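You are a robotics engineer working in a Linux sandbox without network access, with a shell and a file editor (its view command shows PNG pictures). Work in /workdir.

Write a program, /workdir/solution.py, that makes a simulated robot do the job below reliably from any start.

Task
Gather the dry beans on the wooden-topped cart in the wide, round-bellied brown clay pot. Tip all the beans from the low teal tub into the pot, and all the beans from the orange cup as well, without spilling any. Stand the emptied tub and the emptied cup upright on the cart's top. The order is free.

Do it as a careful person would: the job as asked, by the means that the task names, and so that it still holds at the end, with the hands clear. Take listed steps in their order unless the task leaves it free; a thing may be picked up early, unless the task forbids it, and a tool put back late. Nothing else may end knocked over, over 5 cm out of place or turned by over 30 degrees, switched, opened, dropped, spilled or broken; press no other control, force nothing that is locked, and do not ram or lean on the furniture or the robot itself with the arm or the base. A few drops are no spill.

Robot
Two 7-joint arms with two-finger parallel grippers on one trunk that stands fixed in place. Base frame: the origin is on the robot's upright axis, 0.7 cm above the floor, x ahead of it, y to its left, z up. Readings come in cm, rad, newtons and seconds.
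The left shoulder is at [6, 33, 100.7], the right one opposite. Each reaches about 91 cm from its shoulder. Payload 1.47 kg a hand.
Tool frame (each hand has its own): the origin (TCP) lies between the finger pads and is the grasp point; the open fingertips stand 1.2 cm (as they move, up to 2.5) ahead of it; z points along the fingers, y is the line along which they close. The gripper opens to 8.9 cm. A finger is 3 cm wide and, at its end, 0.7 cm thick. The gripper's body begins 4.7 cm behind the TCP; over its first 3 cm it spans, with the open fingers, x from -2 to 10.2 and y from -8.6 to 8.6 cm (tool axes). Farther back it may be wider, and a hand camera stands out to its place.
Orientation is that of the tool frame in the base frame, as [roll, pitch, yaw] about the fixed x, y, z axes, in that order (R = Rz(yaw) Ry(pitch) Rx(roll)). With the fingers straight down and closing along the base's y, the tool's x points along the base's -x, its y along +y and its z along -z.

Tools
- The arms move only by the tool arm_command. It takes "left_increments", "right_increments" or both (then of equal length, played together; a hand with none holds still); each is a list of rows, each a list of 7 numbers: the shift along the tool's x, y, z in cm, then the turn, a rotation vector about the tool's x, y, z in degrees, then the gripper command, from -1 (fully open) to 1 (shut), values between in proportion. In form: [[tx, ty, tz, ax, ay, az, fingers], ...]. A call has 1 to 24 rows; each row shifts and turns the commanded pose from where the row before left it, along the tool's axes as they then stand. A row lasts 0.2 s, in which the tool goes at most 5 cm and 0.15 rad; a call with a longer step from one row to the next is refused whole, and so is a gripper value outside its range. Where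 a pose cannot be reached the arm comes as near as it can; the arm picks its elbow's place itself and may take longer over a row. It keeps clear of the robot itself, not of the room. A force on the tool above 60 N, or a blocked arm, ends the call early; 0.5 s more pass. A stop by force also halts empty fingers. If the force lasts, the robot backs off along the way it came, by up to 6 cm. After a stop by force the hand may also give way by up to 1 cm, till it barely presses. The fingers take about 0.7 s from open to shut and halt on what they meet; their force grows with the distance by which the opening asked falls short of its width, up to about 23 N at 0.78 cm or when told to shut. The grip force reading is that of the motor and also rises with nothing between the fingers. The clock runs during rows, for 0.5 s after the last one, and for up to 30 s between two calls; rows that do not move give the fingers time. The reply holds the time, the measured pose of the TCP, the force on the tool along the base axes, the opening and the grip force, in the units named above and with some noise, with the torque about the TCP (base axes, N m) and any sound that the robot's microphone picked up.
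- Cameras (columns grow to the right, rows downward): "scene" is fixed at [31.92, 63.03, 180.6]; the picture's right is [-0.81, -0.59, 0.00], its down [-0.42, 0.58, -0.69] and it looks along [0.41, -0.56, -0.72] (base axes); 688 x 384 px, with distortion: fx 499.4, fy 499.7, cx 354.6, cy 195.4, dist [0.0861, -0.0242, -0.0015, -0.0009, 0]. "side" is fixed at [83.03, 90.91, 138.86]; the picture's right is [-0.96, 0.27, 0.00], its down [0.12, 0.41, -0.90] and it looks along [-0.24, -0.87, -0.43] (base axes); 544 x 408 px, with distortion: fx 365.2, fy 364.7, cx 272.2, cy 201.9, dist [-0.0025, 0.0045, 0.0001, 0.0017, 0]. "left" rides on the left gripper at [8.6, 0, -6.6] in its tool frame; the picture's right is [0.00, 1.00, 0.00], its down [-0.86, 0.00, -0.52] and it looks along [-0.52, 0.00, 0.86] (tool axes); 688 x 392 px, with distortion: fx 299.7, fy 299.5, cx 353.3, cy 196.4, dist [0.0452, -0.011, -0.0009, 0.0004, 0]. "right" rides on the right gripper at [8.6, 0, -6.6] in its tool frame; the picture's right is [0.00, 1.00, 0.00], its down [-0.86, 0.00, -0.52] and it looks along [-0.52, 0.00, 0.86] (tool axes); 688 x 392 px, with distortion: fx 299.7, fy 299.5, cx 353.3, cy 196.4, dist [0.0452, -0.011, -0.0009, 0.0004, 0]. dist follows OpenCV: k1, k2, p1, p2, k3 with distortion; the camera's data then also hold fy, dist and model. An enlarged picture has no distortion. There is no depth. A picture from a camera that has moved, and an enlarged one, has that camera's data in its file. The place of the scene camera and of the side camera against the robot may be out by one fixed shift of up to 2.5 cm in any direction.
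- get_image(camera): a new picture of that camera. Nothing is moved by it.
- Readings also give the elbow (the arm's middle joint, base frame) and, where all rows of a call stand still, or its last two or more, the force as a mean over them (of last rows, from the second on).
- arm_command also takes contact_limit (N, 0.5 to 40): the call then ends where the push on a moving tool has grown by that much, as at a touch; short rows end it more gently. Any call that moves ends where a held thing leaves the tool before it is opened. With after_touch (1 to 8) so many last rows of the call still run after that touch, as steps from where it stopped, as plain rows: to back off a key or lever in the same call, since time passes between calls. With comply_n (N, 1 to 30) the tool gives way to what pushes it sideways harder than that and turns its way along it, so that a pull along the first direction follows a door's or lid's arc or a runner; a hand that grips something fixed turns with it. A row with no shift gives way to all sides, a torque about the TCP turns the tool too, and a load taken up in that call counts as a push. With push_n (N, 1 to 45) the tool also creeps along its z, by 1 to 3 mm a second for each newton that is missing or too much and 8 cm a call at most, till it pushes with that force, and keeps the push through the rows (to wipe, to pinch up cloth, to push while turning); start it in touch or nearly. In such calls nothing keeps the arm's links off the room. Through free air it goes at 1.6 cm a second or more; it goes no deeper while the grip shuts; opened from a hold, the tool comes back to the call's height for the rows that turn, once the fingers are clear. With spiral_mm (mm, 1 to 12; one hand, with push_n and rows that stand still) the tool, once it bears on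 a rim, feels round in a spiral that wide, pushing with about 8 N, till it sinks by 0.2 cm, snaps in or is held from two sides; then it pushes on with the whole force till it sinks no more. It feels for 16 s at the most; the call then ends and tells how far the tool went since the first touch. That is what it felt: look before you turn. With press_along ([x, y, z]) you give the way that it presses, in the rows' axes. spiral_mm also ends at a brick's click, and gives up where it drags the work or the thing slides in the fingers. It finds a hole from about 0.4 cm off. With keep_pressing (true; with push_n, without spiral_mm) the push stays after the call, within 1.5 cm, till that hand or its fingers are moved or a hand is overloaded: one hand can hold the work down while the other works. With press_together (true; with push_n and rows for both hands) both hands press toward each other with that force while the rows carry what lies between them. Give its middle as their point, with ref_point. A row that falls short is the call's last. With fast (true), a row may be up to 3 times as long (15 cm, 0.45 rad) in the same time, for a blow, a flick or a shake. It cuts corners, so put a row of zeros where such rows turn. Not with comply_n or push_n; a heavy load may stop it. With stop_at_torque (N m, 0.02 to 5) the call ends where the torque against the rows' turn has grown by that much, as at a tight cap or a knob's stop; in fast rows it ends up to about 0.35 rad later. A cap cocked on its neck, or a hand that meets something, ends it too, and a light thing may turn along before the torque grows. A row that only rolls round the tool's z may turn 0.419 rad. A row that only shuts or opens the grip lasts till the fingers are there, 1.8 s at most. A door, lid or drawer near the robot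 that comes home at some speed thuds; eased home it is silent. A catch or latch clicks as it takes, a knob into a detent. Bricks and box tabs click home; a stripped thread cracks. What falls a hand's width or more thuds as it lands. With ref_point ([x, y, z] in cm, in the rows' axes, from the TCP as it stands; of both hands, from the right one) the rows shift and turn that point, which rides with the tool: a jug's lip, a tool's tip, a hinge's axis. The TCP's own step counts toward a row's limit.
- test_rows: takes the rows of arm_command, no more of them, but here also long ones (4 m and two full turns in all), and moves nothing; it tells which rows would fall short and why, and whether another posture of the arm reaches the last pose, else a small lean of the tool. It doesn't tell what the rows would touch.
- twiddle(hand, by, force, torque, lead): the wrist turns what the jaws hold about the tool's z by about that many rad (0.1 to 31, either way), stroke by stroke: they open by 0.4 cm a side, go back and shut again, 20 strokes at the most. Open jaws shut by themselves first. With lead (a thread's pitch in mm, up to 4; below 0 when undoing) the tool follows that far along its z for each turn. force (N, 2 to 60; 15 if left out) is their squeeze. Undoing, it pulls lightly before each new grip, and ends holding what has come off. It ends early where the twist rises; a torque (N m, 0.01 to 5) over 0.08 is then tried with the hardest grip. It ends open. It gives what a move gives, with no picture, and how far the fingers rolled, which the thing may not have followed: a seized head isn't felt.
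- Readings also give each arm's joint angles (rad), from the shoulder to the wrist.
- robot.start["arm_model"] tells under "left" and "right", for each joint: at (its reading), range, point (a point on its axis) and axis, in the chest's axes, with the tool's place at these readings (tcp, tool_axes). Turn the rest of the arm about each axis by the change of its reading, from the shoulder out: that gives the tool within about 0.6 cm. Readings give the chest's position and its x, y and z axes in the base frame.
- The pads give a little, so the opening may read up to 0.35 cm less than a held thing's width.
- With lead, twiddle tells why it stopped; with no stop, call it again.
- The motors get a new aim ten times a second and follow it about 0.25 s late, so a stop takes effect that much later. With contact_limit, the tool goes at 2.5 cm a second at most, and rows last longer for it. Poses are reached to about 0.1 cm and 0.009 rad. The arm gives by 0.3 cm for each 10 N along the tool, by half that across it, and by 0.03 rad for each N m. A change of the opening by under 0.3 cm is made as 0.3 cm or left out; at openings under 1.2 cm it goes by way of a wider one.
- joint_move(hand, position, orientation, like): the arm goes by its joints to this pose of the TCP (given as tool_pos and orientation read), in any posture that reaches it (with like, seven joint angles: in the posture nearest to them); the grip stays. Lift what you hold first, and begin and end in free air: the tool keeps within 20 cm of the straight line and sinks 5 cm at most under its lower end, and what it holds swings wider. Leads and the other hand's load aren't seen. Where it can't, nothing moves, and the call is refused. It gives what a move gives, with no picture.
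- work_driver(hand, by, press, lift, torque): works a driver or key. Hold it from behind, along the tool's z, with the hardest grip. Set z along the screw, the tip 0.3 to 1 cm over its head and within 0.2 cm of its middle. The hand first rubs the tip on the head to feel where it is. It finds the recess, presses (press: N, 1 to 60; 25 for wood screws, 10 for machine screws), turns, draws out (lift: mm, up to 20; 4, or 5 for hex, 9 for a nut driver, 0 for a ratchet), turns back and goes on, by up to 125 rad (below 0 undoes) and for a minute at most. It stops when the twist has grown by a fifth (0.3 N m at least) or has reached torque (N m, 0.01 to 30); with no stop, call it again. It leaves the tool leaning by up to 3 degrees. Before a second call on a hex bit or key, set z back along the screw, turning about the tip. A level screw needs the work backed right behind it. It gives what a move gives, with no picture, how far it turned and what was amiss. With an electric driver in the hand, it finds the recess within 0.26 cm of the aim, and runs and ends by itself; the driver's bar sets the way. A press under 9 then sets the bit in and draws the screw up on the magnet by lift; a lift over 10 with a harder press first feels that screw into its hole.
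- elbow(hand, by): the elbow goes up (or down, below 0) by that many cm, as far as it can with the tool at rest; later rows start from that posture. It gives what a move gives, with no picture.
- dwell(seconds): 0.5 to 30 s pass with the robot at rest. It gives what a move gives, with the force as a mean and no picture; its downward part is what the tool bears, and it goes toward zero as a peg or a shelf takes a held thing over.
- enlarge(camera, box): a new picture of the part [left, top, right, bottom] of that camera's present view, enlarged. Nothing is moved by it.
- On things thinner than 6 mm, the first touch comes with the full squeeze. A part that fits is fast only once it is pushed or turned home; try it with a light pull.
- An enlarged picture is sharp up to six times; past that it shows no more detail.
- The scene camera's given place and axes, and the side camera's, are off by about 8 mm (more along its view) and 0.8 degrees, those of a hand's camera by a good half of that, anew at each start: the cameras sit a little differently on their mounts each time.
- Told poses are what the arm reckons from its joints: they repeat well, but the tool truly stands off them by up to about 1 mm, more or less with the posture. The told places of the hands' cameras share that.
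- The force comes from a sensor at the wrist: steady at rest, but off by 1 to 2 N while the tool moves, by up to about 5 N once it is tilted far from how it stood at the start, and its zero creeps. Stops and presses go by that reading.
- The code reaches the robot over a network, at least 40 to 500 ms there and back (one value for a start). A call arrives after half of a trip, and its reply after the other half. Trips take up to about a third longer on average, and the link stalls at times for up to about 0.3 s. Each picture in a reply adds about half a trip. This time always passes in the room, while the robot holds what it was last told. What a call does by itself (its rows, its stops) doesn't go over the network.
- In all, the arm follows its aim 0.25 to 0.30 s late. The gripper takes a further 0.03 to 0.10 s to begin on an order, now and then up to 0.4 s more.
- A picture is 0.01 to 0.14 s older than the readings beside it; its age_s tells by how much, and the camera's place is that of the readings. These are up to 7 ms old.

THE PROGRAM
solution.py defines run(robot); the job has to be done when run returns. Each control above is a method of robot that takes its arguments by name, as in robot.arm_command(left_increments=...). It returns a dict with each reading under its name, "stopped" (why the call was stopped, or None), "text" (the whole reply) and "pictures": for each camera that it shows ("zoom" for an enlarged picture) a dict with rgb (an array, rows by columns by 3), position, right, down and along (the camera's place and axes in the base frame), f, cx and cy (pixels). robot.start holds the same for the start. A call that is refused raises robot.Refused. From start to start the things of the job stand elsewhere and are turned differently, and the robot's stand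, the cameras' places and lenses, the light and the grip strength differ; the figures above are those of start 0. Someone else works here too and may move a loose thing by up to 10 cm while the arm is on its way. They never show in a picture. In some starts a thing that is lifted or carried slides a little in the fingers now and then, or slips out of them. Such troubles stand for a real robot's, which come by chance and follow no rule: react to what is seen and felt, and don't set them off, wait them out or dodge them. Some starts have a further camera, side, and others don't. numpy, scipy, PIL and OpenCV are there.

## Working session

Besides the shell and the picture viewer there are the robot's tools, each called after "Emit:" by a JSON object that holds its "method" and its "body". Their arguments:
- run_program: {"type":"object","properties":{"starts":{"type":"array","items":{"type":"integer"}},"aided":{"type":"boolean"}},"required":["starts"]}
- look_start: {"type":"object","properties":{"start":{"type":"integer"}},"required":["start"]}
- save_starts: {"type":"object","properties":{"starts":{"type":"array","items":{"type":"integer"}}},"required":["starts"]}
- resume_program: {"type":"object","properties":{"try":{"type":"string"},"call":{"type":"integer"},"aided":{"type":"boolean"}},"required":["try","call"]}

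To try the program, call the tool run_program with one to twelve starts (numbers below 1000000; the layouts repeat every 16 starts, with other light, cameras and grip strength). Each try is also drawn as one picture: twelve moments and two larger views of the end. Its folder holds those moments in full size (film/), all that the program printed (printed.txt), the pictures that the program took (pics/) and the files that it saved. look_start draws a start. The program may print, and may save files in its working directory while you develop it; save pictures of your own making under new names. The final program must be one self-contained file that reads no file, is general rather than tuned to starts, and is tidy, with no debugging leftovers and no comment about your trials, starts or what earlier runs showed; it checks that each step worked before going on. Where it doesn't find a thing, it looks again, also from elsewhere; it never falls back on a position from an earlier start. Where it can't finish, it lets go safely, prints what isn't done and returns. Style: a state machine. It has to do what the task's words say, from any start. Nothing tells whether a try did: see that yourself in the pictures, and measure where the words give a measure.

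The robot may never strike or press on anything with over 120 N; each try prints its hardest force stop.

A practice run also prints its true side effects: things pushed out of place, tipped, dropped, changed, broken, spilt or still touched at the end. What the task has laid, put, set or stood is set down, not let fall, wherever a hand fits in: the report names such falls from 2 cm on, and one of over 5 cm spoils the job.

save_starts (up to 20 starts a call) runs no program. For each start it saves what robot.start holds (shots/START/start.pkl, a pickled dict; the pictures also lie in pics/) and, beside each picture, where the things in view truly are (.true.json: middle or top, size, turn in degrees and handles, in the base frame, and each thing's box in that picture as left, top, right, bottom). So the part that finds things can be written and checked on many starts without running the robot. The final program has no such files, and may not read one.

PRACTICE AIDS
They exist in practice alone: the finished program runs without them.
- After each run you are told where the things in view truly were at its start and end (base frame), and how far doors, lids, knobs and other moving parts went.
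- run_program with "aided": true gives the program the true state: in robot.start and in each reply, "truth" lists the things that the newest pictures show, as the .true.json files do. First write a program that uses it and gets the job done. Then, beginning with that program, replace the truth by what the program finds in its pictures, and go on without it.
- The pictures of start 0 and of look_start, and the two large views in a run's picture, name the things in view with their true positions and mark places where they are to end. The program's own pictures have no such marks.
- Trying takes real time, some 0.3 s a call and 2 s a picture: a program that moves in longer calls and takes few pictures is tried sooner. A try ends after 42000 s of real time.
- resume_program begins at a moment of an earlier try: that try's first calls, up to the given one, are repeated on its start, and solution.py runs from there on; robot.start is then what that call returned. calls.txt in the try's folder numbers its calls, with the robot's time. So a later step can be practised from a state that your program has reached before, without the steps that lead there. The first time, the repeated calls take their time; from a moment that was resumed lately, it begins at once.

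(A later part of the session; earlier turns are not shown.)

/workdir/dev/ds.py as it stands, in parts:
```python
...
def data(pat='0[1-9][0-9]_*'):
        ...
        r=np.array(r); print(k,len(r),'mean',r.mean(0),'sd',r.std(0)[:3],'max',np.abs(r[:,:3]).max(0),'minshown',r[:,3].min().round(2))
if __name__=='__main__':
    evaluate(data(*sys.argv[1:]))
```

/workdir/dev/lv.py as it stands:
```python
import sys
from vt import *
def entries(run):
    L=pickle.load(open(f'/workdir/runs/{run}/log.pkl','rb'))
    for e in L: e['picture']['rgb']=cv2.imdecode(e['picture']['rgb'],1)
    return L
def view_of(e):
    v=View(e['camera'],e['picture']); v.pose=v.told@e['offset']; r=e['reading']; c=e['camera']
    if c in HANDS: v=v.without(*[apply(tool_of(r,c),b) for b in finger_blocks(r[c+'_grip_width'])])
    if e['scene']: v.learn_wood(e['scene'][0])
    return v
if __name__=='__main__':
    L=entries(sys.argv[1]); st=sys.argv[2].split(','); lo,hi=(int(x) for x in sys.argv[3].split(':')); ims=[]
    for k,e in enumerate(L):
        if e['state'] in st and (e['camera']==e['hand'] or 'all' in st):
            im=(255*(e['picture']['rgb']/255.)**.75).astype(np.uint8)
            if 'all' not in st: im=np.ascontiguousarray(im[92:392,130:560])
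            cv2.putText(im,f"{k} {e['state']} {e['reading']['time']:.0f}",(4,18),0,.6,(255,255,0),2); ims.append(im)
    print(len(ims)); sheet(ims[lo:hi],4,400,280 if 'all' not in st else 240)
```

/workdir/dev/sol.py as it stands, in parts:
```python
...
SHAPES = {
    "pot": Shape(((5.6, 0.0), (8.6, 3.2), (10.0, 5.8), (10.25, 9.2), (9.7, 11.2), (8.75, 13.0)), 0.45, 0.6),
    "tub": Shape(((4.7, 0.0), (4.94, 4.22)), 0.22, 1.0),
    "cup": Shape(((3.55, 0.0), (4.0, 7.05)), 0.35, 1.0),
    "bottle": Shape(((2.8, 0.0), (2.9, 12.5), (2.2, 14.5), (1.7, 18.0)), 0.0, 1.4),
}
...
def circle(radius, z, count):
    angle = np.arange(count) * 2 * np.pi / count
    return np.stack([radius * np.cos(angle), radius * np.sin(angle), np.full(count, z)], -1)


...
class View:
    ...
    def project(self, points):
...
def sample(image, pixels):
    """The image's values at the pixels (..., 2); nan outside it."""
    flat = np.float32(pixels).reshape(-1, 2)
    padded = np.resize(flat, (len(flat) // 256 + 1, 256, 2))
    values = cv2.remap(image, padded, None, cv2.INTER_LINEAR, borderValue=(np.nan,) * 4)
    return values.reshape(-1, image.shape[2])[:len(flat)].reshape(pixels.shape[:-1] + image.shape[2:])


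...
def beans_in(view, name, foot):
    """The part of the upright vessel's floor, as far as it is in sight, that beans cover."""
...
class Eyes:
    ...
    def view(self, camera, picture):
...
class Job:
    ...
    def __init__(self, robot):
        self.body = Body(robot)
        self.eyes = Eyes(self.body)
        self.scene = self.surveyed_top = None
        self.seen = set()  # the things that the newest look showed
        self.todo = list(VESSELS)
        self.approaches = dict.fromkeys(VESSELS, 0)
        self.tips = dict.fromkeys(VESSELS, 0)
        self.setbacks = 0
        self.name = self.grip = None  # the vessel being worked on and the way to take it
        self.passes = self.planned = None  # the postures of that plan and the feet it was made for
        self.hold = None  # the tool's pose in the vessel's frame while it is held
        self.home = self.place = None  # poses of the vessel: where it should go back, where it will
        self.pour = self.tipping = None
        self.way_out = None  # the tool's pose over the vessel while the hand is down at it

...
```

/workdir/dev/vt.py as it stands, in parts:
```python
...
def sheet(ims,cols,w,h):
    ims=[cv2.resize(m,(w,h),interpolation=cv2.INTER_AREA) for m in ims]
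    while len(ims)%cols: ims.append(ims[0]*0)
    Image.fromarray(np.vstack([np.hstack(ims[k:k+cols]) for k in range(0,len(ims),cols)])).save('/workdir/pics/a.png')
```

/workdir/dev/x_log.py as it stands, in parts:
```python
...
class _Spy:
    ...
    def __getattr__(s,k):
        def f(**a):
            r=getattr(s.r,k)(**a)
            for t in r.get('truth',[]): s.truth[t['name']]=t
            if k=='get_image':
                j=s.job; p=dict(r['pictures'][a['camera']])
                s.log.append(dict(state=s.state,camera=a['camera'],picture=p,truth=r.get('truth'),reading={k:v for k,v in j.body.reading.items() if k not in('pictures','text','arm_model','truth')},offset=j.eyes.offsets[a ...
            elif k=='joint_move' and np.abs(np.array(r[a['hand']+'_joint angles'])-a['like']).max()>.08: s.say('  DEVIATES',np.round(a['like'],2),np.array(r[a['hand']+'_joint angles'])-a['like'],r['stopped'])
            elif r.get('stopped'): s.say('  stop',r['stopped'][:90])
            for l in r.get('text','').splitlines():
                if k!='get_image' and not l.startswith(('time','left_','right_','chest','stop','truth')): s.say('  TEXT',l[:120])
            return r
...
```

```bash
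cd /workdir/dev; cat > sm.py <<'EOF'
import sys,re,glob
for f in sorted(glob.glob(f'/workdir/runs/{sys.argv[1]}*/log.txt')):
    o=f.split('/')[-2]
    for l in open(f):
        w=l.split()
        if not w: continue
        if w[0]=='plan': o+=f'\n  {w[1]} {w[2][0]}{w[4][:-2]} s{w[6]}:'
        elif w[0]=='hold': o+=f' {w[4]}'+(f'/{w[6]}°' if len(w)>6 and w[6] not in('0','1','2','None') else '')
        elif w[0]=='beans': o+=f' B{w[1]}'
        elif w[0]=='stood': o+=f' st{w[1]}'
        elif w[0] in('SETBACK','DEVIATES'): o+=' <'+l.strip()[:110]+'>'
        elif w[0]=='TEXT' and 'the force on the tool changed' not in l and 'mean' not in l: o+=' <'+l.strip()[5:70]+'>'
        elif 'MISSING' in l: o+=' MISS('+''.join(n[0] for n in('pot','tub','cup','bottle') if n not in l)+')'
        elif w[0] in('SEARCH','GIVE_UP','Traceback'): o+=' '+w[0]
        elif w[0]=='fit' and float(w[-1])<.3: o+=' weak'+w[-1]
    print(o)
EOF
python3 sm.py 016; grep -B12 -A8 DEVIATES ../runs/016_start21/log.txt | cut -c1-160 | head -60
```

```text
016_start16
  tub r45 s1.9: <left joints allow a turn about the tool's z of: [5.585, -0.524]> <right joints allow a turn about the tool's z of: [6.283, -1.745]> <DEVIATES [ 0.67 -0.04 -0.34  1.47  0.04  0.9  -1.91] [ 0.12 -0.   -0.12  0.   -0.01 -0.   -0.  ] None> <right joints allow a turn about the tool's z of: [4.014, -2.967]> <right joints allow a turn about the tool's z of: [4.014, -2.967]> <right joints allow a turn about the tool's z of: [4.363, -2.967]> <right joints allow a turn about the tool's z of: [4.363, -3.142]> <right joints allow a turn about the tool's z of: [4.363, -3.142]> 0.98 <right joints allow a turn about the tool's z of: [4.363, -2.967]> <right joints allow a turn about the tool's z of: [4.014, -2.967]> 0.97 <right joints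 allow a turn about the tool's z of: [3.84, -3.491]> 0.99 <right joints allow a turn about the tool's z of: [3.142, -2.967]> <right joints allow a turn about the tool's z of: [3.316, -2.793]> <right joints allow a turn about the tool's z of: [3.491, -3.491]> <right joints allow a turn about the tool's z of: [3.84, -3.491]> 0.99 B0.0 0.99 <right joints allow a turn about the tool's z of: [3.665, -3.491]> 0.99 <right joints allow a turn about the tool's z of: [3.84, -3.665]> <right joints allow a turn about the tool's z of: [4.014, -3.665]> st0.07 <right joints allow a turn about the tool's z of: [4.014, -3.665]> <right joints allow a turn about the tool's z of: [3.84, -3.665]> <right joints allow a turn about the tool's z of: [3.665, -3.491]> <right joints allow a turn about the tool's z of: [3.665, -3.491]> B0.0
  cup l45 s2.3: <right joints allow a turn about the tool's z of: [3.665, -3.491]> <DEVIATES [ 0.23  0.1   0.    1.82  0.08  0.41 -0.14] [-0.09  0.    0.09  0.   -0.02 -0.01  0.01] None> <left joints allow a turn about the tool's z of: [4.014, -3.665]> <DEVIATES [ 0.36  0.08  0.05  1.75 -0.13  0.57 -0.15] [ 0.16  0.   -0.17  0.    0.03 -0.01 -0.02] None> <left joints allow a turn about the tool's z of: [2.793, -4.014]> <left joints allow a turn about the tool's z of: [2.793, -4.014]> <left joints allow a turn about the tool's z of: [2.967, -4.363]> <left joints allow a turn about the tool's z of: [2.967, -4.363]> <left joints allow a turn about the tool's z of: [2.967, -4.363]> 1.05 <left joints allow a turn about the tool's z of: [2.967, -4.363]> <left joints allow a turn about the tool's z of: [2.793, -4.014]> 1.03 <left joints allow a turn about the tool's z of: [2.967, -4.014]> 1.05 <left joints allow a turn about the tool's z of: [2.269, -3.84]> <left joints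 allow a turn about the tool's z of: [2.269, -4.189]> <left joints allow a turn about the tool's z of: [3.142, -3.84]> <left joints allow a turn about the tool's z of: [2.967, -4.014]> 1.06 B0.11 1.06 <left joints allow a turn about the tool's z of: [2.793, -4.014]> 1.01 <left joints allow a turn about the tool's z of: [2.967, -4.363]> <left joints allow a turn about the tool's z of: [2.967, -4.363]> st0.01 <left joints allow a turn about the tool's z of: [2.967, -4.363]> <left joints allow a turn about the tool's z of: [2.967, -4.363]> <left joints allow a turn about the tool's z of: [2.793, -4.014]> <left joints allow a turn about the tool's z of: [2.793, -4.014]> B0.04 <left joints allow a turn about the tool's z of: [2.793, -4.014]> <DEVIATES [ 0.17  0.08  0.16  1.8   0.31  0.52 -0.59] [-0.09  0.    0.09  0.   -0.02 -0.01  0.01] None> <right joints allow a turn about the tool's z of: [3.84, -3.665]>
016_start17
  tub r45 s2.0: <left joints allow a turn about the tool's z of: [0.698, -5.585]> <right joints allow a turn about the tool's z of: [5.76, -0.698]> <DEVIATES [ 0.48 -0.   -0.14  1.75  0.02  0.91 -1.14] [ 0.15  0.   -0.15 -0.   -0.    0.   -0.  ] None> <right joints allow a turn about the tool's z of: [4.014, -3.665]> <right joints allow a turn about the tool's z of: [4.014, -3.665]> <right joints allow a turn about the tool's z of: [4.189, -3.84]> <right joints allow a turn about the tool's z of: [4.363, -4.014]> <right joints allow a turn about the tool's z of: [4.363, -4.014]> 1.02 <right joints allow a turn about the tool's z of: [4.189, -3.84]> <right joints allow a turn about the tool's z of: [4.014, -3.665]> 1.01 <right joints allow a turn about the tool's z of: [2.618, -4.363]> 0.87/5° <right joints allow a turn about the tool's z of: [3.316, -2.793]> <right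 joints allow a turn about the tool's z of: [3.316, -2.618]> <right joints allow a turn about the tool's z of: [2.618, -4.363]> <right joints allow a turn about the tool's z of: [2.618, -4.363]> 0.85/5° B0.0 0.86/5° <right joints allow a turn about the tool's z of: [4.014, -3.665]> 0.76/9° <right joints allow a turn about the tool's z of: [4.189, -3.84]> <right joints allow a turn about the tool's z of: [4.363, -4.014]> st0.16 <right joints allow a turn about the tool's z of: [4.363, -4.014]> <right joints allow a turn about the tool's z of: [4.189, -3.84]> <right joints allow a turn about the tool's z of: [4.014, -3.665]> <right joints allow a turn about the tool's z of: [4.014, -3.665]> B0.0
  cup l54 s3.1: <right joints allow a turn about the tool's z of: [4.014, -3.665]> <DEVIATES [ 0.09 -0.04 -0.07  2.02  0.25  0.44 -0.48] [-0.11 -0.    0.11  0.    0.01 -0.01 -0.  ] None> <left joints allow a turn about the tool's z of: [2.967, -4.887]> <left joints allow a turn about the tool's z of: [3.84, -2.269]> <left joints allow a turn about the tool's z of: [3.84, -2.269]> <left joints allow a turn about the tool's z of: [4.014, -1.92]> <left joints allow a turn about the tool's z of: [4.189, -1.745]> <left joints allow a turn about the tool's z of: [4.189, -1.745]> 0.99 <left joints allow a turn about the tool's z of: [4.014, -1.92]> <left joints allow a turn about the tool's z of: [3.84, -2.269]> 0.95 <left joints allow a turn about the tool's z of: [3.316, -2.618]> 1.0 <left joints allow a turn about the tool's z of: [2.618, -3.316]> <left joints allow a turn about the tool's z of: [2.618, -3.316]> <left joints allow a turn about the tool's z of: [3.316, -2.793]> <left joints allow a turn about the tool's z of: [3.316, -2.618]> 0.98 B0.1 0.97 <left joints allow a turn about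 the tool's z of: [3.84, -2.269]> 0.9 <left joints allow a turn about the tool's z of: [4.189, -1.92]> <left joints allow a turn about the tool's z of: [4.189, -1.745]> st-0.06 <left joints allow a turn about the tool's z of: [4.189, -1.745]> <left joints allow a turn about the tool's z of: [4.014, -1.92]> <left joints allow a turn about the tool's z of: [3.84, -2.269]> <left joints allow a turn about the tool's z of: [3.84, -2.269]> B0.0 <left joints allow a turn about the tool's z of: [3.84, -2.269]> <right joints allow a turn about the tool's z of: [4.712, -3.142]>
016_start18
  tub r45 s2.0: <left joints allow a turn about the tool's z of: [0.524, -5.585]> <right joints allow a turn about the tool's z of: [6.283, -0.698]> <DEVIATES [ 0.63  0.12 -0.1   1.2  -0.03  1.51 -1.42] [ 0.12  0.01 -0.14 -0.    0.02  0.   -0.01] None> <right joints allow a turn about the tool's z of: [3.316, -3.491]> <right joints allow a turn about the tool's z of: [3.316, -3.491]> <right joints allow a turn about the tool's z of: [3.491, -3.665]> <right joints allow a turn about the tool's z of: [3.665, -3.665]> <right joints allow a turn about the tool's z of: [3.665, -3.665]> 0.99 <right joints allow a turn about the tool's z of: [3.491, -3.665]> <right joints allow a turn about the tool's z of: [3.316, -3.491]> 0.96 <right joints allow a turn about the tool's z of: [3.491, -3.84]> 0.98 <right joints allow a turn about the tool's z of: [2.967, -2.967]> <right joints allow a turn about the tool's z of: [2.967, -3.142]> <right joints allow a turn about the tool's z of: [3.491, -3.491]> <right joints allow a turn about the tool's z of: [3.491, -3.84]> 0.96 B0.0 0.96 <right joints allow a turn about the tool's z of: [3.316, -3.491]> 0.98 <right joints allow a turn about the tool's z of: [3.491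, -3.665]> <right joints allow a turn about the tool's z of: [3.665, -3.665]> st0.08 <right joints allow a turn about the tool's z of: [3.665, -3.665]> <right joints allow a turn about the tool's z of: [3.491, -3.665]> <right joints allow a turn about the tool's z of: [3.316, -3.491]> <right joints allow a turn about the tool's z of: [3.316, -3.491]> B0.0
  cup r45 s2.3: <left joints allow a turn about the tool's z of: [3.316, -4.712]> <right joints allow a turn about the tool's z of: [3.316, -3.491]> <right joints allow a turn about the tool's z of: [1.745, -4.363]> <right joints allow a turn about the tool's z of: [1.745, -4.363]> <right joints allow a turn about the tool's z of: [1.396, -4.538]> <right joints allow a turn about the tool's z of: [1.222, -4.712]> <right joints allow a turn about the tool's z of: [1.222, -4.712]> 1.01 <right joints allow a turn about the tool's z of: [1.396, -4.538]> <right joints allow a turn about the tool's z of: [1.745, -4.363]> 1.0 <right joints allow a turn about the tool's z of: [2.967, -4.014]> 0.99 <right joints allow a turn about the tool's z of: [2.967, -3.142]> <right joints allow a turn about the tool's z of: [2.793, -3.142]> <right joints allow a turn about the tool's z of: [2.793, -3.84]> <right joints allow a turn about the tool's z of: [2.967, -3.84]> 1.01 B0.3 1.01 <right joints allow a turn about the tool's z of: [2.967, -3.142]> <right joints allow a turn about the tool's z of: [2.793, -3.142]> <right joints allow a turn about the tool's z of: [2.793, -3.142]> <right joints allow a turn about the tool's z of: [2.793, -3.84]> <right joints allow a turn about the tool's z of: [2.967, -3.84]> 0.95 0.99 <right joints allow a turn about the tool's z of: [1.745, -4.363]> 1.01 <right joints allow a turn about the tool's z of: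 [1.222, -4.712]> <right joints allow a turn about the tool's z of: [1.222, -4.712]> st0.03 <right joints allow a turn about the tool's z of: [1.222, -4.712]> <right joints allow a turn about the tool's z of: [1.396, -4.538]> <right joints allow a turn about the tool's z of: [1.745, -4.363]> <right joints allow a turn about the tool's z of: [1.745, -4.363]> B0.06 <left joints allow a turn about the tool's z of: [3.316, -4.712]> <right joints allow a turn about the tool's z of: [1.745, -4.363]>
016_start19
  tub r37 s1.4: <left joints allow a turn about the tool's z of: [0.524, -5.585]> <right joints allow a turn about the tool's z of: [5.934, -1.571]> <DEVIATES [ 0.44  0.07 -0.02  1.68  0.13  0.83 -1.24] [ 0.18  0.   -0.19 -0.    0.02  0.   -0.02] None> <right joints allow a turn about the tool's z of: [4.014, -3.665]> <right joints allow a turn about the tool's z of: [4.014, -3.665]> <right joints allow a turn about the tool's z of: [4.363, -4.014]> <right joints allow a turn about the tool's z of: [6.109, -5.934]> <right joints allow a turn about the tool's z of: [6.109, -5.934]> 0.98 <right joints allow a turn about the tool's z of: [4.363, -4.014]> <SETBACK the right arm stopped: stopped in row 8 (right hand): the held thing left the tool; the commanded pose>
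  tub r37 s1.4: <left joints allow a turn about the tool's z of: [2.793, -4.712]> <right joints allow a turn about the tool's z of: [4.363, -4.014]> <right joints allow a turn about the tool's z of: [4.014, -3.665]> <right joints allow a turn about the tool's z of: [4.014, -3.665]> <right joints allow a turn about the tool's z of: [4.538, -4.014]> <right joints allow a turn about the tool's z of: [6.109, -5.76]> <right joints allow a turn about the tool's z of: [6.109, -5.76]> 0.99 <right joints allow a turn about the tool's z of: [4.538, -4.014]> <right joints allow a turn about the tool's z of: [4.014, -3.665]> 1.03 <right joints allow a turn about the tool's z of: [2.967, -4.189]> 1.08/4° <right joints allow a turn about the tool's z of: [2.967, -3.142]> <right joints allow a turn about the tool's z of: [2.793, -3.142]> <right joints allow a turn about the tool's z of: [2.967, -4.014]> <right joints allow a turn about the tool's z of: [2.967, -4.189]> 1.15/7° B0.0 1.15/7° <right joints allow a turn about the tool's z of: [4.014, -3.665]> 1.11/7° <right joints allow a turn about the tool's z of: [5.061, -5.76]> <right joints allow a turn about the tool's z of: [6.283, -5.934]> st1.0 <right joints allow a turn about the tool's z of: [6.283, -5.934]> <right joints allow a turn about the tool's z of: [4.538, -4.014]> <right joints allow a turn about the tool's z of: [4.014, -3.665]> <right joints allow a turn about the tool's z of: [4.014, -3.665]> B0.0
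  cup l54 s3.0: <right joints allow a turn about the tool's z of: [4.014, -3.665]> <DEVIATES [ 0.26 -0.07 -0.13  1.87  0.38  0.61 -0.75] [-0.19 -0.    0.19  0.    0.02 -0.   -0.01] None> <left joints allow a turn about the tool's z of: [2.793, -4.887]> <left joints allow a turn about the tool's z of: [2.094, -3.84]> <left joints allow a turn about the tool's z of: [2.094, -3.84]> <left joints allow a turn about the tool's z of: [2.094, -4.014]> <left joints allow a turn about the tool's z of: [3.316, -4.363]> <left joints allow a turn about the tool's z of: [3.316, -4.363]> 0.95 <left joints allow a turn about the tool's z of: [2.094, -4.014]> <left joints allow a turn about the tool's z of: [2.094, -3.84]> 0.86/4° <left joints allow a turn about the tool's z of: [2.443, -3.84]> 0.88/4° <left joints allow a turn about the tool's z of: [2.618, -3.665]> <left joints allow a turn about the tool's z of: [2.443, -5.934]> <left joints allow a turn about the tool's z of: [2.793, -3.491]> <left joints allow a turn about the tool's z of: [2.443, -3.84]> 0.78/7° B0.17 0.74/7° <left joints allow a turn about the tool's z of: [2.618, -3.491]> 0.73/7° <left joints allow a turn about the tool's z of: [2.443, -3.665]> <left joints allow a turn about the tool's z of: [3.665, -4.014]> st-0.39 <left joints allow a turn about the tool's z of: [3.665, -4.014]> <left joints allow a turn about the tool's z of: [2.443, -3.665]> <left joints allow a turn about the tool's z of: [2.618, -3.491]> <left joints allow a turn about the tool's z of: [2.618, -3.491]> B0.04 <left joints allow a turn about the tool's z of: [2.618, -3.491]> <right joints allow a turn about the tool's z of: [4.363, -2.967]>
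016_start20
  tub r54 s2.7: <left joints allow a turn about the tool's z of: [0.524, -5.585]> <DEVIATES [ 0.03 -0.09 -0.25  1.32  0.42  2.09 -2.05] [-0.08 -0.    0.07  0.    0.01 -0.   -0.01] None> <right joints allow a turn about the tool's z of: [6.283, -1.745]> <DEVIATES [ 0.16  0.02 -0.07  1.65  0.02  1.04 -0.96] [ 0.16  0.   -0.16 -0.    0.    0.   -0.  ] None> <right joints allow a turn about the tool's z of: [3.665, -3.491]> <right joints allow a turn about the tool's z of: [3.665, -3.491]> <right joints allow a turn about the tool's z of: [3.84, -3.491]> <right joints allow a turn about the tool's z of: [4.014, -3.665]> <right joints allow a turn about the tool's z of: [4.014, -3.665]> 1.02 <right joints allow a turn about the tool's z of: [3.84, -3.491]> <right joints allow a turn about the tool's z of: [3.665, -3.491]> 1.0 <right joints allow a turn about the tool's z of: [3.491, -2.443]> 1.02 <right joints allow a turn about the tool's z of: [2.967, -2.967]> <right joints allow a turn about the tool's z of: [3.142, -2.967]> <right joints allow a turn about the tool's z of: [3.142, -2.793]> <right joints allow a turn about the tool's z of: [3.491, -2.443]> 1.0 B0.0 1.0 <right joints allow a turn about the tool's z of: [3.491, -3.491]> 1.0 <right joints allow a turn about the tool's z of: [3.84, -3.491]> <right joints allow a turn about the tool's z of: [4.014, -3.665]> st0.01 <right joints allow a turn about the tool's z of: [4.014, -3.665]> <right joints allow a turn about the tool's z of: [3.84, -3.491]> <right joints allow a turn about the tool's z of: [3.665, -3.491]> <right joints allow a turn about the tool's z of: [3.665, -3.491]> B0.0
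< truncated lines 16-18 >
...1 -0.02  0.01  0.01] None> <DEVIATES [ 0.22  0.03 -0.06  1.67  0.13  0.91 -1.07] [ 0.31  0.   -0.32 -0.    0.01  0.   -0.01] None> <SETBACK the right arm took another posture>
  tub r45 s2.0: <left joints allow a turn about the tool's z of: [3.84, -3.84]> <right joints allow a turn about the tool's z of: [4.014, -1.92]> <right joints allow a turn about the tool's z of: [3.665, -3.491]> <right joints allow a turn about the tool's z of: [3.665, -3.491]> <right joints allow a turn about the tool's z of: [4.189, -3.665]> <right joints allow a turn about the tool's z of: [4.363, -3.84]> <right joints allow a turn about the tool's z of: [4.363, -3.84]> 1.01 <right joints allow a turn about the tool's z of: [4.189, -3.665]> <right joints allow a turn about the tool's z of: [3.665, -3.491]> 0.83/5° <right joints allow a turn about the tool's z of: [3.665, -3.84]> 0.81/8° <right joints allow a turn about the tool's z of: [2.967, -3.142]> <right joints allow a turn about the tool's z of: [2.967, -3.316]> <right joints allow a turn about the tool's z of: [3.665, -3.491]> <right joints allow a turn about the tool's z of: [3.665, -3.84]> 0.72/8° B0.02 0.69/8° <SETBACK the tub has slid too far in the fingers> 0.69/8° <right joints allow a turn about the tool's z of: [3.316, -2.967]> 0.52/11° <right joints allow a turn about the tool's z of: [4.189, -4.014]> <right joints allow a turn about the tool's z of: [4.363, -4.189]> st-0.28 <right joints allow a turn about the tool's z of: [4.363, -4.189]> <right joints allow a turn about the tool's z of: [4.014, -4.014]> <right joints allow a turn about the tool's z of: [3.316, -3.665]> <right joints allow a turn about the tool's z of: [3.316, -3.665]> B0.02
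  tub r45 s2.0: <left joints allow a turn about the tool's z of: [3.84, -3.84]> <right joints allow a turn about the tool's z of: [3.316, -3.665]> <right joints allow a turn about the tool's z of: [3.84, -3.84]> <right joints allow a turn about the tool's z of: [3.84, -3.84]> <right joints allow a turn about the tool's z of: [4.014, -4.014]> <right joints allow a turn about the tool's z of: [4.538, -4.538]> <right joints allow a turn about the tool's z of: [4.538, -4.538]> 1.04 <right joints allow a turn about the tool's z of: [4.014, -4.014]> <right joints allow a turn about the tool's z of: [3.84, -3.84]> 0.94 <right joints allow a turn about the tool's z of: [3.665, -3.84]> 0.94/3° <right joints allow a turn about the tool's z of: [2.967, -3.142]> <right joints allow a turn about the tool's z of: [2.967, -3.665]> <right joints allow a turn about the tool's z of: [2.967, -3.665]> <right joints allow a turn about the tool's z of: [3.665, -3.142]> <right joints allow a turn about the tool's z of: [3.665, -3.84]> 0.83/6° 0.79/6° <right joints allow a turn about the tool's z of: [3.316, -2.967]> 0.78/7° <right joints allow a turn about the tool's z of: [4.189, -4.014]> <right joints allow a turn about the tool's z of: [4.538, -4.189]> st0.08 <right joints allow a turn about the tool's z of: [4.538, -4.189]> <right joints allow a turn about the tool's z of: [4.014, -4.014]> <right joints allow a turn about the tool's z of: [3.316, -2.967]> <right joints allow a turn about the tool's z of: [3.316, -2.967]> B0.0
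  cup l30 s0.2: <right joints allow a turn about the tool's z of: [3.316, -2.967]> <left joints allow a turn about the tool's z of: [3.84, -3.84]> <left joints allow a turn about the tool's z of: [4.014, -3.665]> <left joints allow a turn about the tool's z of: [4.014, -3.665]> <left joints allow a turn about the tool's z of: [4.363, -3.84]> <left joints allow a turn about the tool's z of: [4.712, -4.189]> <left joints allow a turn about the tool's z of: [4.712, -4.189]> 0.98 <left joints allow a turn about the tool's z of: [4.363, -3.84]> <left joints allow a turn about the tool's z of: [4.014, -3.665]> 1.01 <left joints allow a turn about the tool's z of: [3.316, -3.84]> 0.99 <left joints allow a turn about the tool's z of: [6.283, -4.363]> <left joints allow a turn about the tool's z of: [6.283, -3.665]> <left joints allow a turn about the tool's z of: [3.491, -3.491]> <left joints allow a turn about the tool's z of: [3.316, -3.84]> 1.03 B0.08 0.68 <left joints allow a turn about the tool's z of: [3.84, -4.014]> 0.7 <left joints allow a turn about the tool's z of: [5.934, -6.109]> <left joints allow a turn about the tool's z of: [5.934, -6.109]> st-0.51 <left joints allow a turn about the tool's z of: [5.934, -6.109]> <left joints allow a turn about the tool's z of: [5.934, -4.887]> <left joints allow a turn about the tool's z of: [3.84, -4.014]> <left joints allow a turn about the tool's z of: [3.84, -4.014]> B0.01 <left joints allow a turn about the tool's z of: [3.84, -4.014]> <DEVIATES [ 0.53  0.07  0.21  1.89 -0.53  0.24  0.43] [-0.12  0.    0.12  0.   -0.01  0.    0.01] None> <right joints allow a turn about the tool's z of: [4.189, -3.142]>
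016_start22
  tub r54 s2.5: <left joints allow a turn about the tool's z of: [0.698, -5.411]> <right joints allow a turn about the tool's z of: [6.283, -1.745]> <DEVIATES [-0.38 -0.03  0.16  1.99  0.66  0.88 -1.18] [ 0.2 -0.  -0.2  0.  -0.  -0.  -0. ] None> <right joints allow a turn about the tool's z of: [4.189, -1.745]> <right joints allow a turn about the tool's z of: [4.189, -1.745]> <right joints allow a turn about the tool's z of: [4.363, -1.571]> <right joints allow a turn about the tool's z of: [4.538, -1.571]> <right joints allow a turn about the tool's z of: [4.538, -1.571]> 1.03 <right joints allow a turn about the tool's z of: [4.363, -1.571]> <right joints allow a turn about the tool's z of: [4.189, -1.745]> 1.03 <right joints allow a turn about the tool's z of: [3.84, -3.142]> 1.06 <right joints allow a turn about the tool's z of: [2.967, -3.142]> <right joints allow a turn about the tool's z of: [2.967, -2.967]> <right joints allow a turn about the tool's z of: [3.84, -2.618]> <right joints allow a turn about the tool's z of: [3.84, -2.443]> 1.04 B0.0 1.04 <right joints allow a turn about the tool's z of: [4.189, -1.92]> 1.03 <right joints allow a turn about the tool's z of: [4.538, -1.571]> <right joints allow a turn about the tool's z of: [4.538, -1.571]> st0.07 <right joints allow a turn about the tool's z of: [4.538, -1.571]> <right joints allow a turn about the tool's z of: [4.363, -1.571]> <right joints allow a turn about the tool's z of: [4.189, -1.92]> <right joints allow a turn about the tool's z of: [4.189, -1.92]> B0.0
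  cup r45 s2.3: <left joints allow a turn about the tool's z of: [2.967, -4.887]> <right joints allow a turn about the tool's z of: [4.189, -1.92]> <right joints allow a turn about the tool's z of: [2.967, -4.363]> <right joints allow a turn about the tool's z of: [2.967, -4.363]> <right joints allow a turn about the tool's z of: [1.571, -4.538]> <right joints allow a turn about the tool's z of: [1.222, -4.712]> <right joints allow a turn about the tool's z of: [1.222, -4.712]> 1.01 <right joints allow a turn about the tool's z of: [2.967, -4.538]> <right joints allow a turn about the tool's z of: [2.967, -4.363]> 0.98 <right joints allow a turn about the tool's z of: [2.269, -4.014]> 1.03 <right joints allow a turn about the tool's z of: [3.142, -2.793]> <right joints allow a turn about the tool's z of: [2.967, -2.967]> <right joints allow a turn about the tool's z of: [2.443, -3.84]> <right joints allow a turn about the tool's z of: [2.269, -4.014]> 1.01 B0.3 0.99 <right joints allow a turn about the tool's z of: [2.967, -4.363]> 0.92 <right joints allow a turn about the tool's z of: [2.967, -4.712]> <right joints allow a turn about the tool's z of: [2.967, -4.712]> st-0.23 <right joints allow a turn about the tool's z of: [2.967, -4.712]> <right joints allow a turn about the tool's z of: [2.967, -4.538]> <right joints allow a turn about the tool's z of: [2.967, -4.363]> <right joints allow a turn about the tool's z of: [2.967, -4.363]> B0.08 <left joints allow a turn about the tool's z of: [2.967, -4.887]> <right joints allow a turn about the tool's z of: [2.967, -4.363]>
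016_start23
  cup r45 s2.4: <left joints allow a turn about the tool's z of: [6.283, -0.698]> <right joints allow a turn about the tool's z of: [6.283, -0.698]> <DEVIATES [ 0.83 -0.1  -0.12  1.38 -0.07  1.67 -1.68] [-0.11  0.    0.09 -0.    0.01  0.   -0.01] None> <DEVIATES [ 0.84  0.14 -0.15  1.32 -0.11  1.31 -0.95] [-0.12 -0.    0.13  0.   -0.02 -0.    0.02] None> <right joints allow a turn about the tool's z of: [2.967, -3.84]> <right joints allow a turn about the tool's z of: [2.967, -3.84]> <right joints allow a turn about the tool's z of: [3.142, -4.014]> <right joints allow a turn about the tool's z of: [3.142, -4.189]> <right joints allow a turn about the tool's z of: [3.142, -4.189]> 0.96 <right joints allow a turn about the tool's z of: [3.142, -4.014]> <SETBACK the right arm stopped: stopped in row 8 (right hand): the held thing left the tool; the commanded pose>
  cup r45 s2.3: <left joints allow a turn about the tool's z of: [3.665, -4.014]> <right joints allow a turn about the tool's z of: [3.142, -4.014]> <right joints allow a turn about the tool's z of: [2.967, -3.84]> <right joints allow a turn about the tool's z of: [2.967, -3.84]> <right joints allow a turn about the tool's z of: [2.967, -4.014]> <right joints allow a turn about the tool's z of: [3.142, -4.189]> <right joints allow a turn about the tool's z of: [3.142, -4.189]> 0.98 <right joints allow a turn about the tool's z of: [2.967, -4.014]> <right joints allow a turn about the tool's z of: [2.967, -3.84]> 0.88/4° <right joints allow a turn about the tool's z of: [3.84, -2.967]> 0.88/4° <right joints allow a turn about the tool's z of: [3.142, -2.967]> <right joints allow a turn about the tool's z of: [3.142, -2.793]> <right joints allow a turn about the tool's z of: [3.84, -2.793]> <right joints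 allow a turn about the tool's z of: [3.84, -2.967]> 0.83/6° B0.02 0.84/6° <right joints allow a turn about the tool's z of: [2.618, -3.491]> 0.86/6° <right joints allow a turn about the tool's z of: [3.665, -4.363]> <right joints allow a turn about the tool's z of: [3.84, -4.363]> st0.13 <right joints allow a turn about the tool's z of: [3.84, -4.363]> <right joints allow a turn about the tool's z of: [3.665, -4.189]> <right joints allow a turn about the tool's z of: [2.618, -3.491]> <right joints allow a turn about the tool's z of: [2.618, -3.491]> B0.0
  tub r54 s-0.3: <left joints allow a turn about the tool's z of: [3.665, -4.014]> <right joints allow a turn about the tool's z of: [2.618, -3.491]> <right joints allow a turn about the tool's z of: [2.618, -3.84]> <right joints allow a turn about the tool's z of: [2.618, -3.84]> <right joints allow a turn about the tool's z of: [2.793, -4.014]> <right joints allow a turn about the tool's z of: [2.793, -4.014]> <right joints allow a turn about the tool's z of: [2.793, -4.014]> 0.98 <right joints allow a turn about the tool's z of: [2.793, -4.014]> <right joints allow a turn about the tool's z of: [2.618, -3.84]> 1.01 <right joints allow a turn about the tool's z of: [3.491, -3.142]> 1.01 <right joints allow a turn about the tool's z of: [2.618, -3.491]> <right joints allow a turn about the tool's z of: [2.618, -3.491]> <right joints allow a turn about the tool's z of: [3.491, -3.142]> <right joints allow a turn about the tool's z of: [3.491, -3.142]> 0.82/5° B0.0 0.81/5° <right joints allow a turn about the tool's z of: [2.793, -3.84]> 0.64/8° <right joints allow a turn about the tool's z of: [2.793, -4.014]> <right joints allow a turn about the tool's z of: [2.793, -4.014]> st-0.06 <right joints allow a turn about the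 tool's z of: [2.793, -4.014]> <right joints allow a turn about the tool's z of: [2.793, -4.014]> <right joints allow a turn about the tool's z of: [2.793, -3.84]> <right joints allow a turn about the tool's z of: [2.793, -3.84]> B0.0 <left joints allow a turn about the tool's z of: [3.665, -4.014]> <right joints allow a turn about the tool's z of: [2.793, -3.84]> <DEVIATES [-0.06  0.06  0.18  1.55  0.17  0.78  0.05] [ 0.09  0.01 -0.1  -0.01  0.01  0.01 -0.01] None>
SURVEY None 0
  mount [-0.22 -0.08  0.65] 0.99
  mount [ 0.32 -0.21  0.68] 0.96
  cart [ 70.61 -12.08  85.9 ] 0.57
  look pot[-0.44  0.18  0.4 ] tub[0.33 0.1  0.41] cup[-0.31  0.7   0.42] bottle[ 60.3 -56.1  85.9] 
CHOOSE None 0
  plan tub right pitch 45.0 score 2.0 10s
APPROACH tub 0
  TEXT left joints allow a turn about the tool's z of: [5.585, -0.524]
  TEXT right joints allow a turn about the tool's z of: [5.934, -1.396]
  DEVIATES [ 0.49 -0.09 -0.17  1.6   0.04  1.22 -1.41] [ 0.15 -0.   -0.14 -0.01 -0.02  0.01  0.01] None
  DEVIATES [ 0.22  0.03 -0.06  1.67  0.13  0.91 -1.07] [ 0.31  0.   -0.32 -0.    0.01  0.   -0.01] None
  SETBACK the right arm took another posture
RECOVER tub 27
  look pot[-0.44  0.04  0.4 ] tub[-0.05 -0.14  0.41] cup[-0.07  0.26  0.42] bottle[-0.03  0.2   0.4 ] 
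CHOOSE tub 27
  plan tub right pitch 45.0 score 2.0 8s
APPROACH tub 27
  TEXT left joints allow a turn about the tool's z of: [3.84, -3.84]
  TEXT right joints allow a turn about the tool's z of: [4.014, -1.92]
--
  stood -0.51 from home [-22.07 -36.78]
RELEASE cup 270
  TEXT left joints allow a turn about the tool's z of: [5.934, -6.109]
  TEXT left joints allow a turn about the tool's z of: [5.934, -4.887]
  TEXT left joints allow a turn about the tool's z of: [3.84, -4.014]
  TEXT left joints allow a turn about the tool's z of: [3.84, -4.014]
  look pot[-0.47 -0.06 -0.13] tub[-0.03  0.02 -0.13] cup[-0.22  0.08 -0.11] bottle[ 0.14 -0.18 -0.14] 
  fit cup d [ 0.07  0.   -0.18] err [-0.15  0.08 -0.29] shown 0.75
  beans 0.01
CHOOSE cup 278
FINISH cup 278
  TEXT left joints allow a turn about the tool's z of: [3.84, -4.014]
  DEVIATES [ 0.53  0.07  0.21  1.89 -0.53  0.24  0.43] [-0.12  0.    0.12  0.   -0.01  0.    0.01] None
  TEXT right joints allow a turn about the tool's z of: [4.189, -3.142]
  look pot[-0.5   0.07 -0.31] tub[ 0.12 -0.16 -0.31] cup[-0.12 -0.14 -0.29] bottle[ 0.12 -0.23 -0.31] 
```

View /workdir/runs/016_start21/film.png

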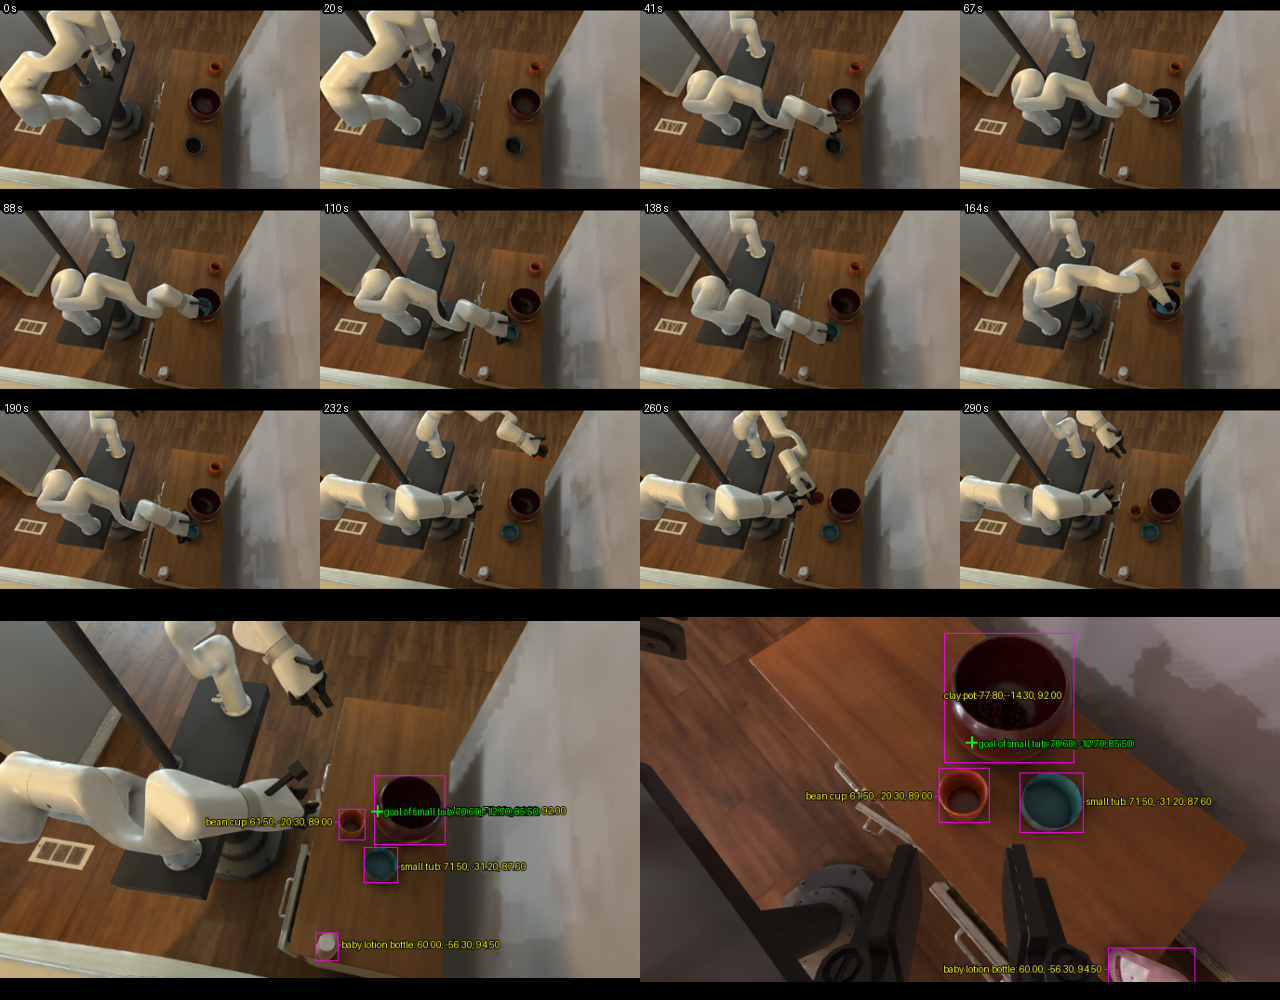

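```bash
cd /workdir/dev; sed -i "s/and 'mean' not in l:/and 'mean' not in l and 'allow' not in l:/" sm.py; sed -i "s/l.startswith(('time','left_','right_',/l.startswith(('time','left','right',/" x_log.py; cat > d8.py <<'EOF'
from ds import *
ims=[]
for e in data(sys.argv[1]):
    if e['state'] in('tip','release') and (e['name']=='cup' or beans_in(view_of(e),'tub',e['foot'])>0):
        v=view_of(e); foot=e['foot']; S=SHAPES[e['name']]
        p=v.project(foot+circle(S.rim,S.height,16)); lo=np.maximum(p.min(0)-5,0).astype(int); hi=(p.max(0)+5).astype(int)
        im=(255*(e['picture']['rgb'][lo[1]:hi[1],lo[0]:hi[0]]/255.)**.7).astype(np.uint8); im=cv2.resize(im,(220,220),interpolation=cv2.INTER_CUBIC)
        cv2.putText(im,e['run'][9:]+f" {beans_in(v,e['name'],foot):.3f}",(4,18),0,.6,(255,255,0),2); ims.append(im)
sheet(ims,6,220,220)
EOF
python3 d8.py '016*'
```

```text
(no output)
```

View /workdir/pics/a.png

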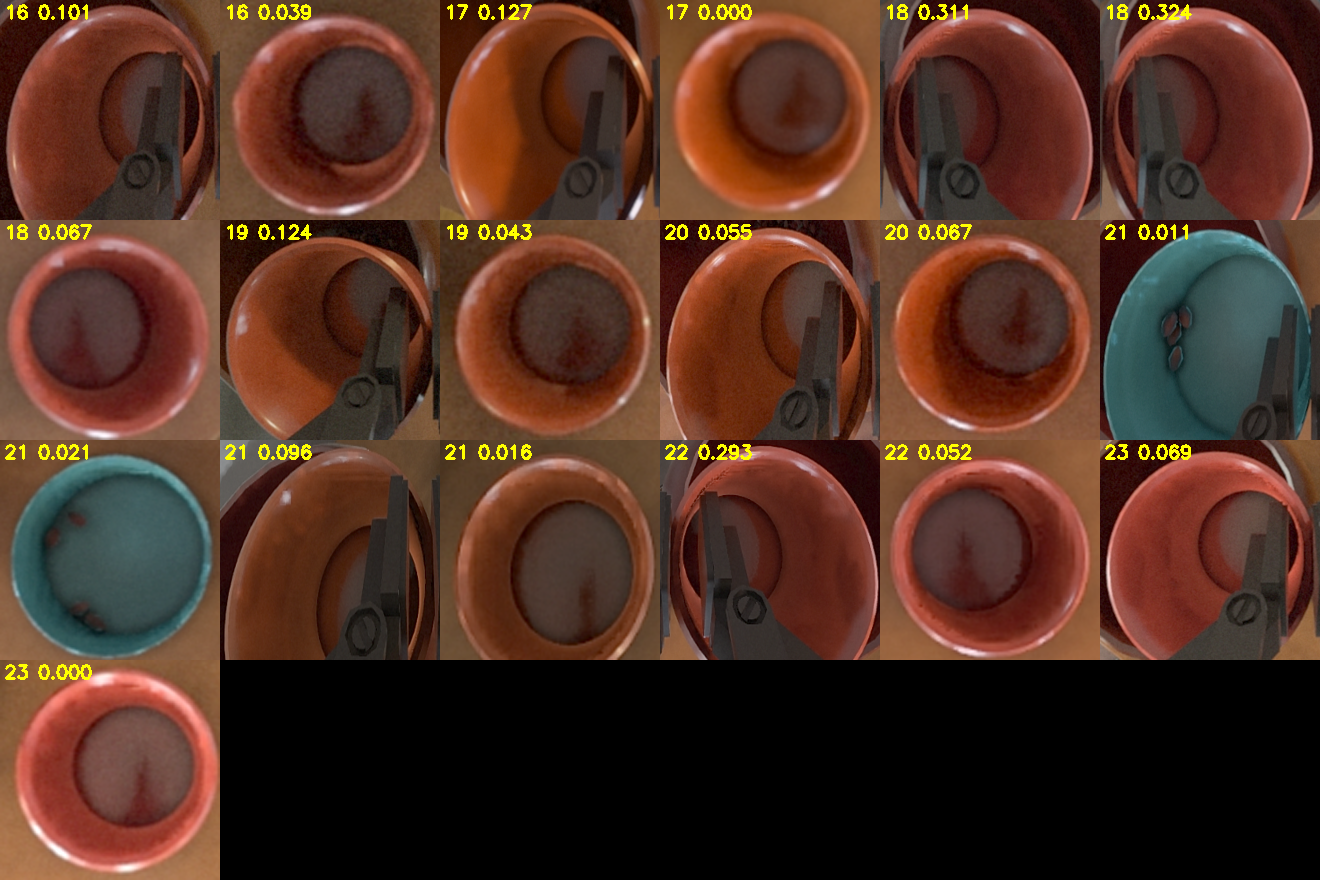

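```bash
cd /workdir/dev; cat > d9.py <<'EOF'
from ds import *
def maps(view,name,foot):
    shape=SHAPES[name]; ticks=np.arange(-8,8,.1)
    points=np.stack(np.meshgrid(ticks,ticks,[.6]),-1)[:,:,0]; r=np.linalg.norm(points[...,:2],axis=-1)
    eye=view.eye-foot; through=points+(eye-points)*(shape.height-.6)/(eye[2]-.6)
    t=sample(view.tone,view.project(points+foot))
    inside=(np.linalg.norm(through[...,:2],axis=-1)<shape.rim-shape.wall-.2)&~np.isnan(t[...,0])
    inside=cv2.erode(np.uint8(inside),np.ones((5,5)))>0
    val=t[...,0]+t[...,1]/2*(1 if name=='cup' else -1)
    val=np.where(inside,val,9).astype(np.float32)
    val=cv2.morphologyEx(val,cv2.MORPH_CLOSE,cv2.getStructuringElement(cv2.MORPH_ELLIPSE,(5,5)))
    R=shape.outline[0][0]
    return val,inside&(r<R+.2),inside&(r>R+.5)
if __name__=='__main__':
  ims=[]
  for e in data(sys.argv[1]):
    if e['name']==sys.argv[2] and e['state'] in('tip','release','high','approach'):
        val,fl,wall=maps(view_of(e),e['name'],e['foot'])
        if fl.sum()<50 or wall.sum()<20: continue
        m=np.median(val[fl]); w=np.percentile(val[wall],60)
        im=np.uint8(np.clip((val-m)*200+160,0,255)*(fl|wall)); im=cv2.resize(im[25:135,25:135],(165,165),interpolation=0)[...,None].repeat(3,2)
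        cv2.putText(im,e['run'][9:]+e['state'][0]+f" {m-val[fl].min():.2f} w{w-m:.2f}",(2,14),0,.5,(255,255,0),1); ims.append(im)
  sheet(ims,9,165,165)
EOF
python3 d9.py '01*' cup
```

```text
(no output)
```

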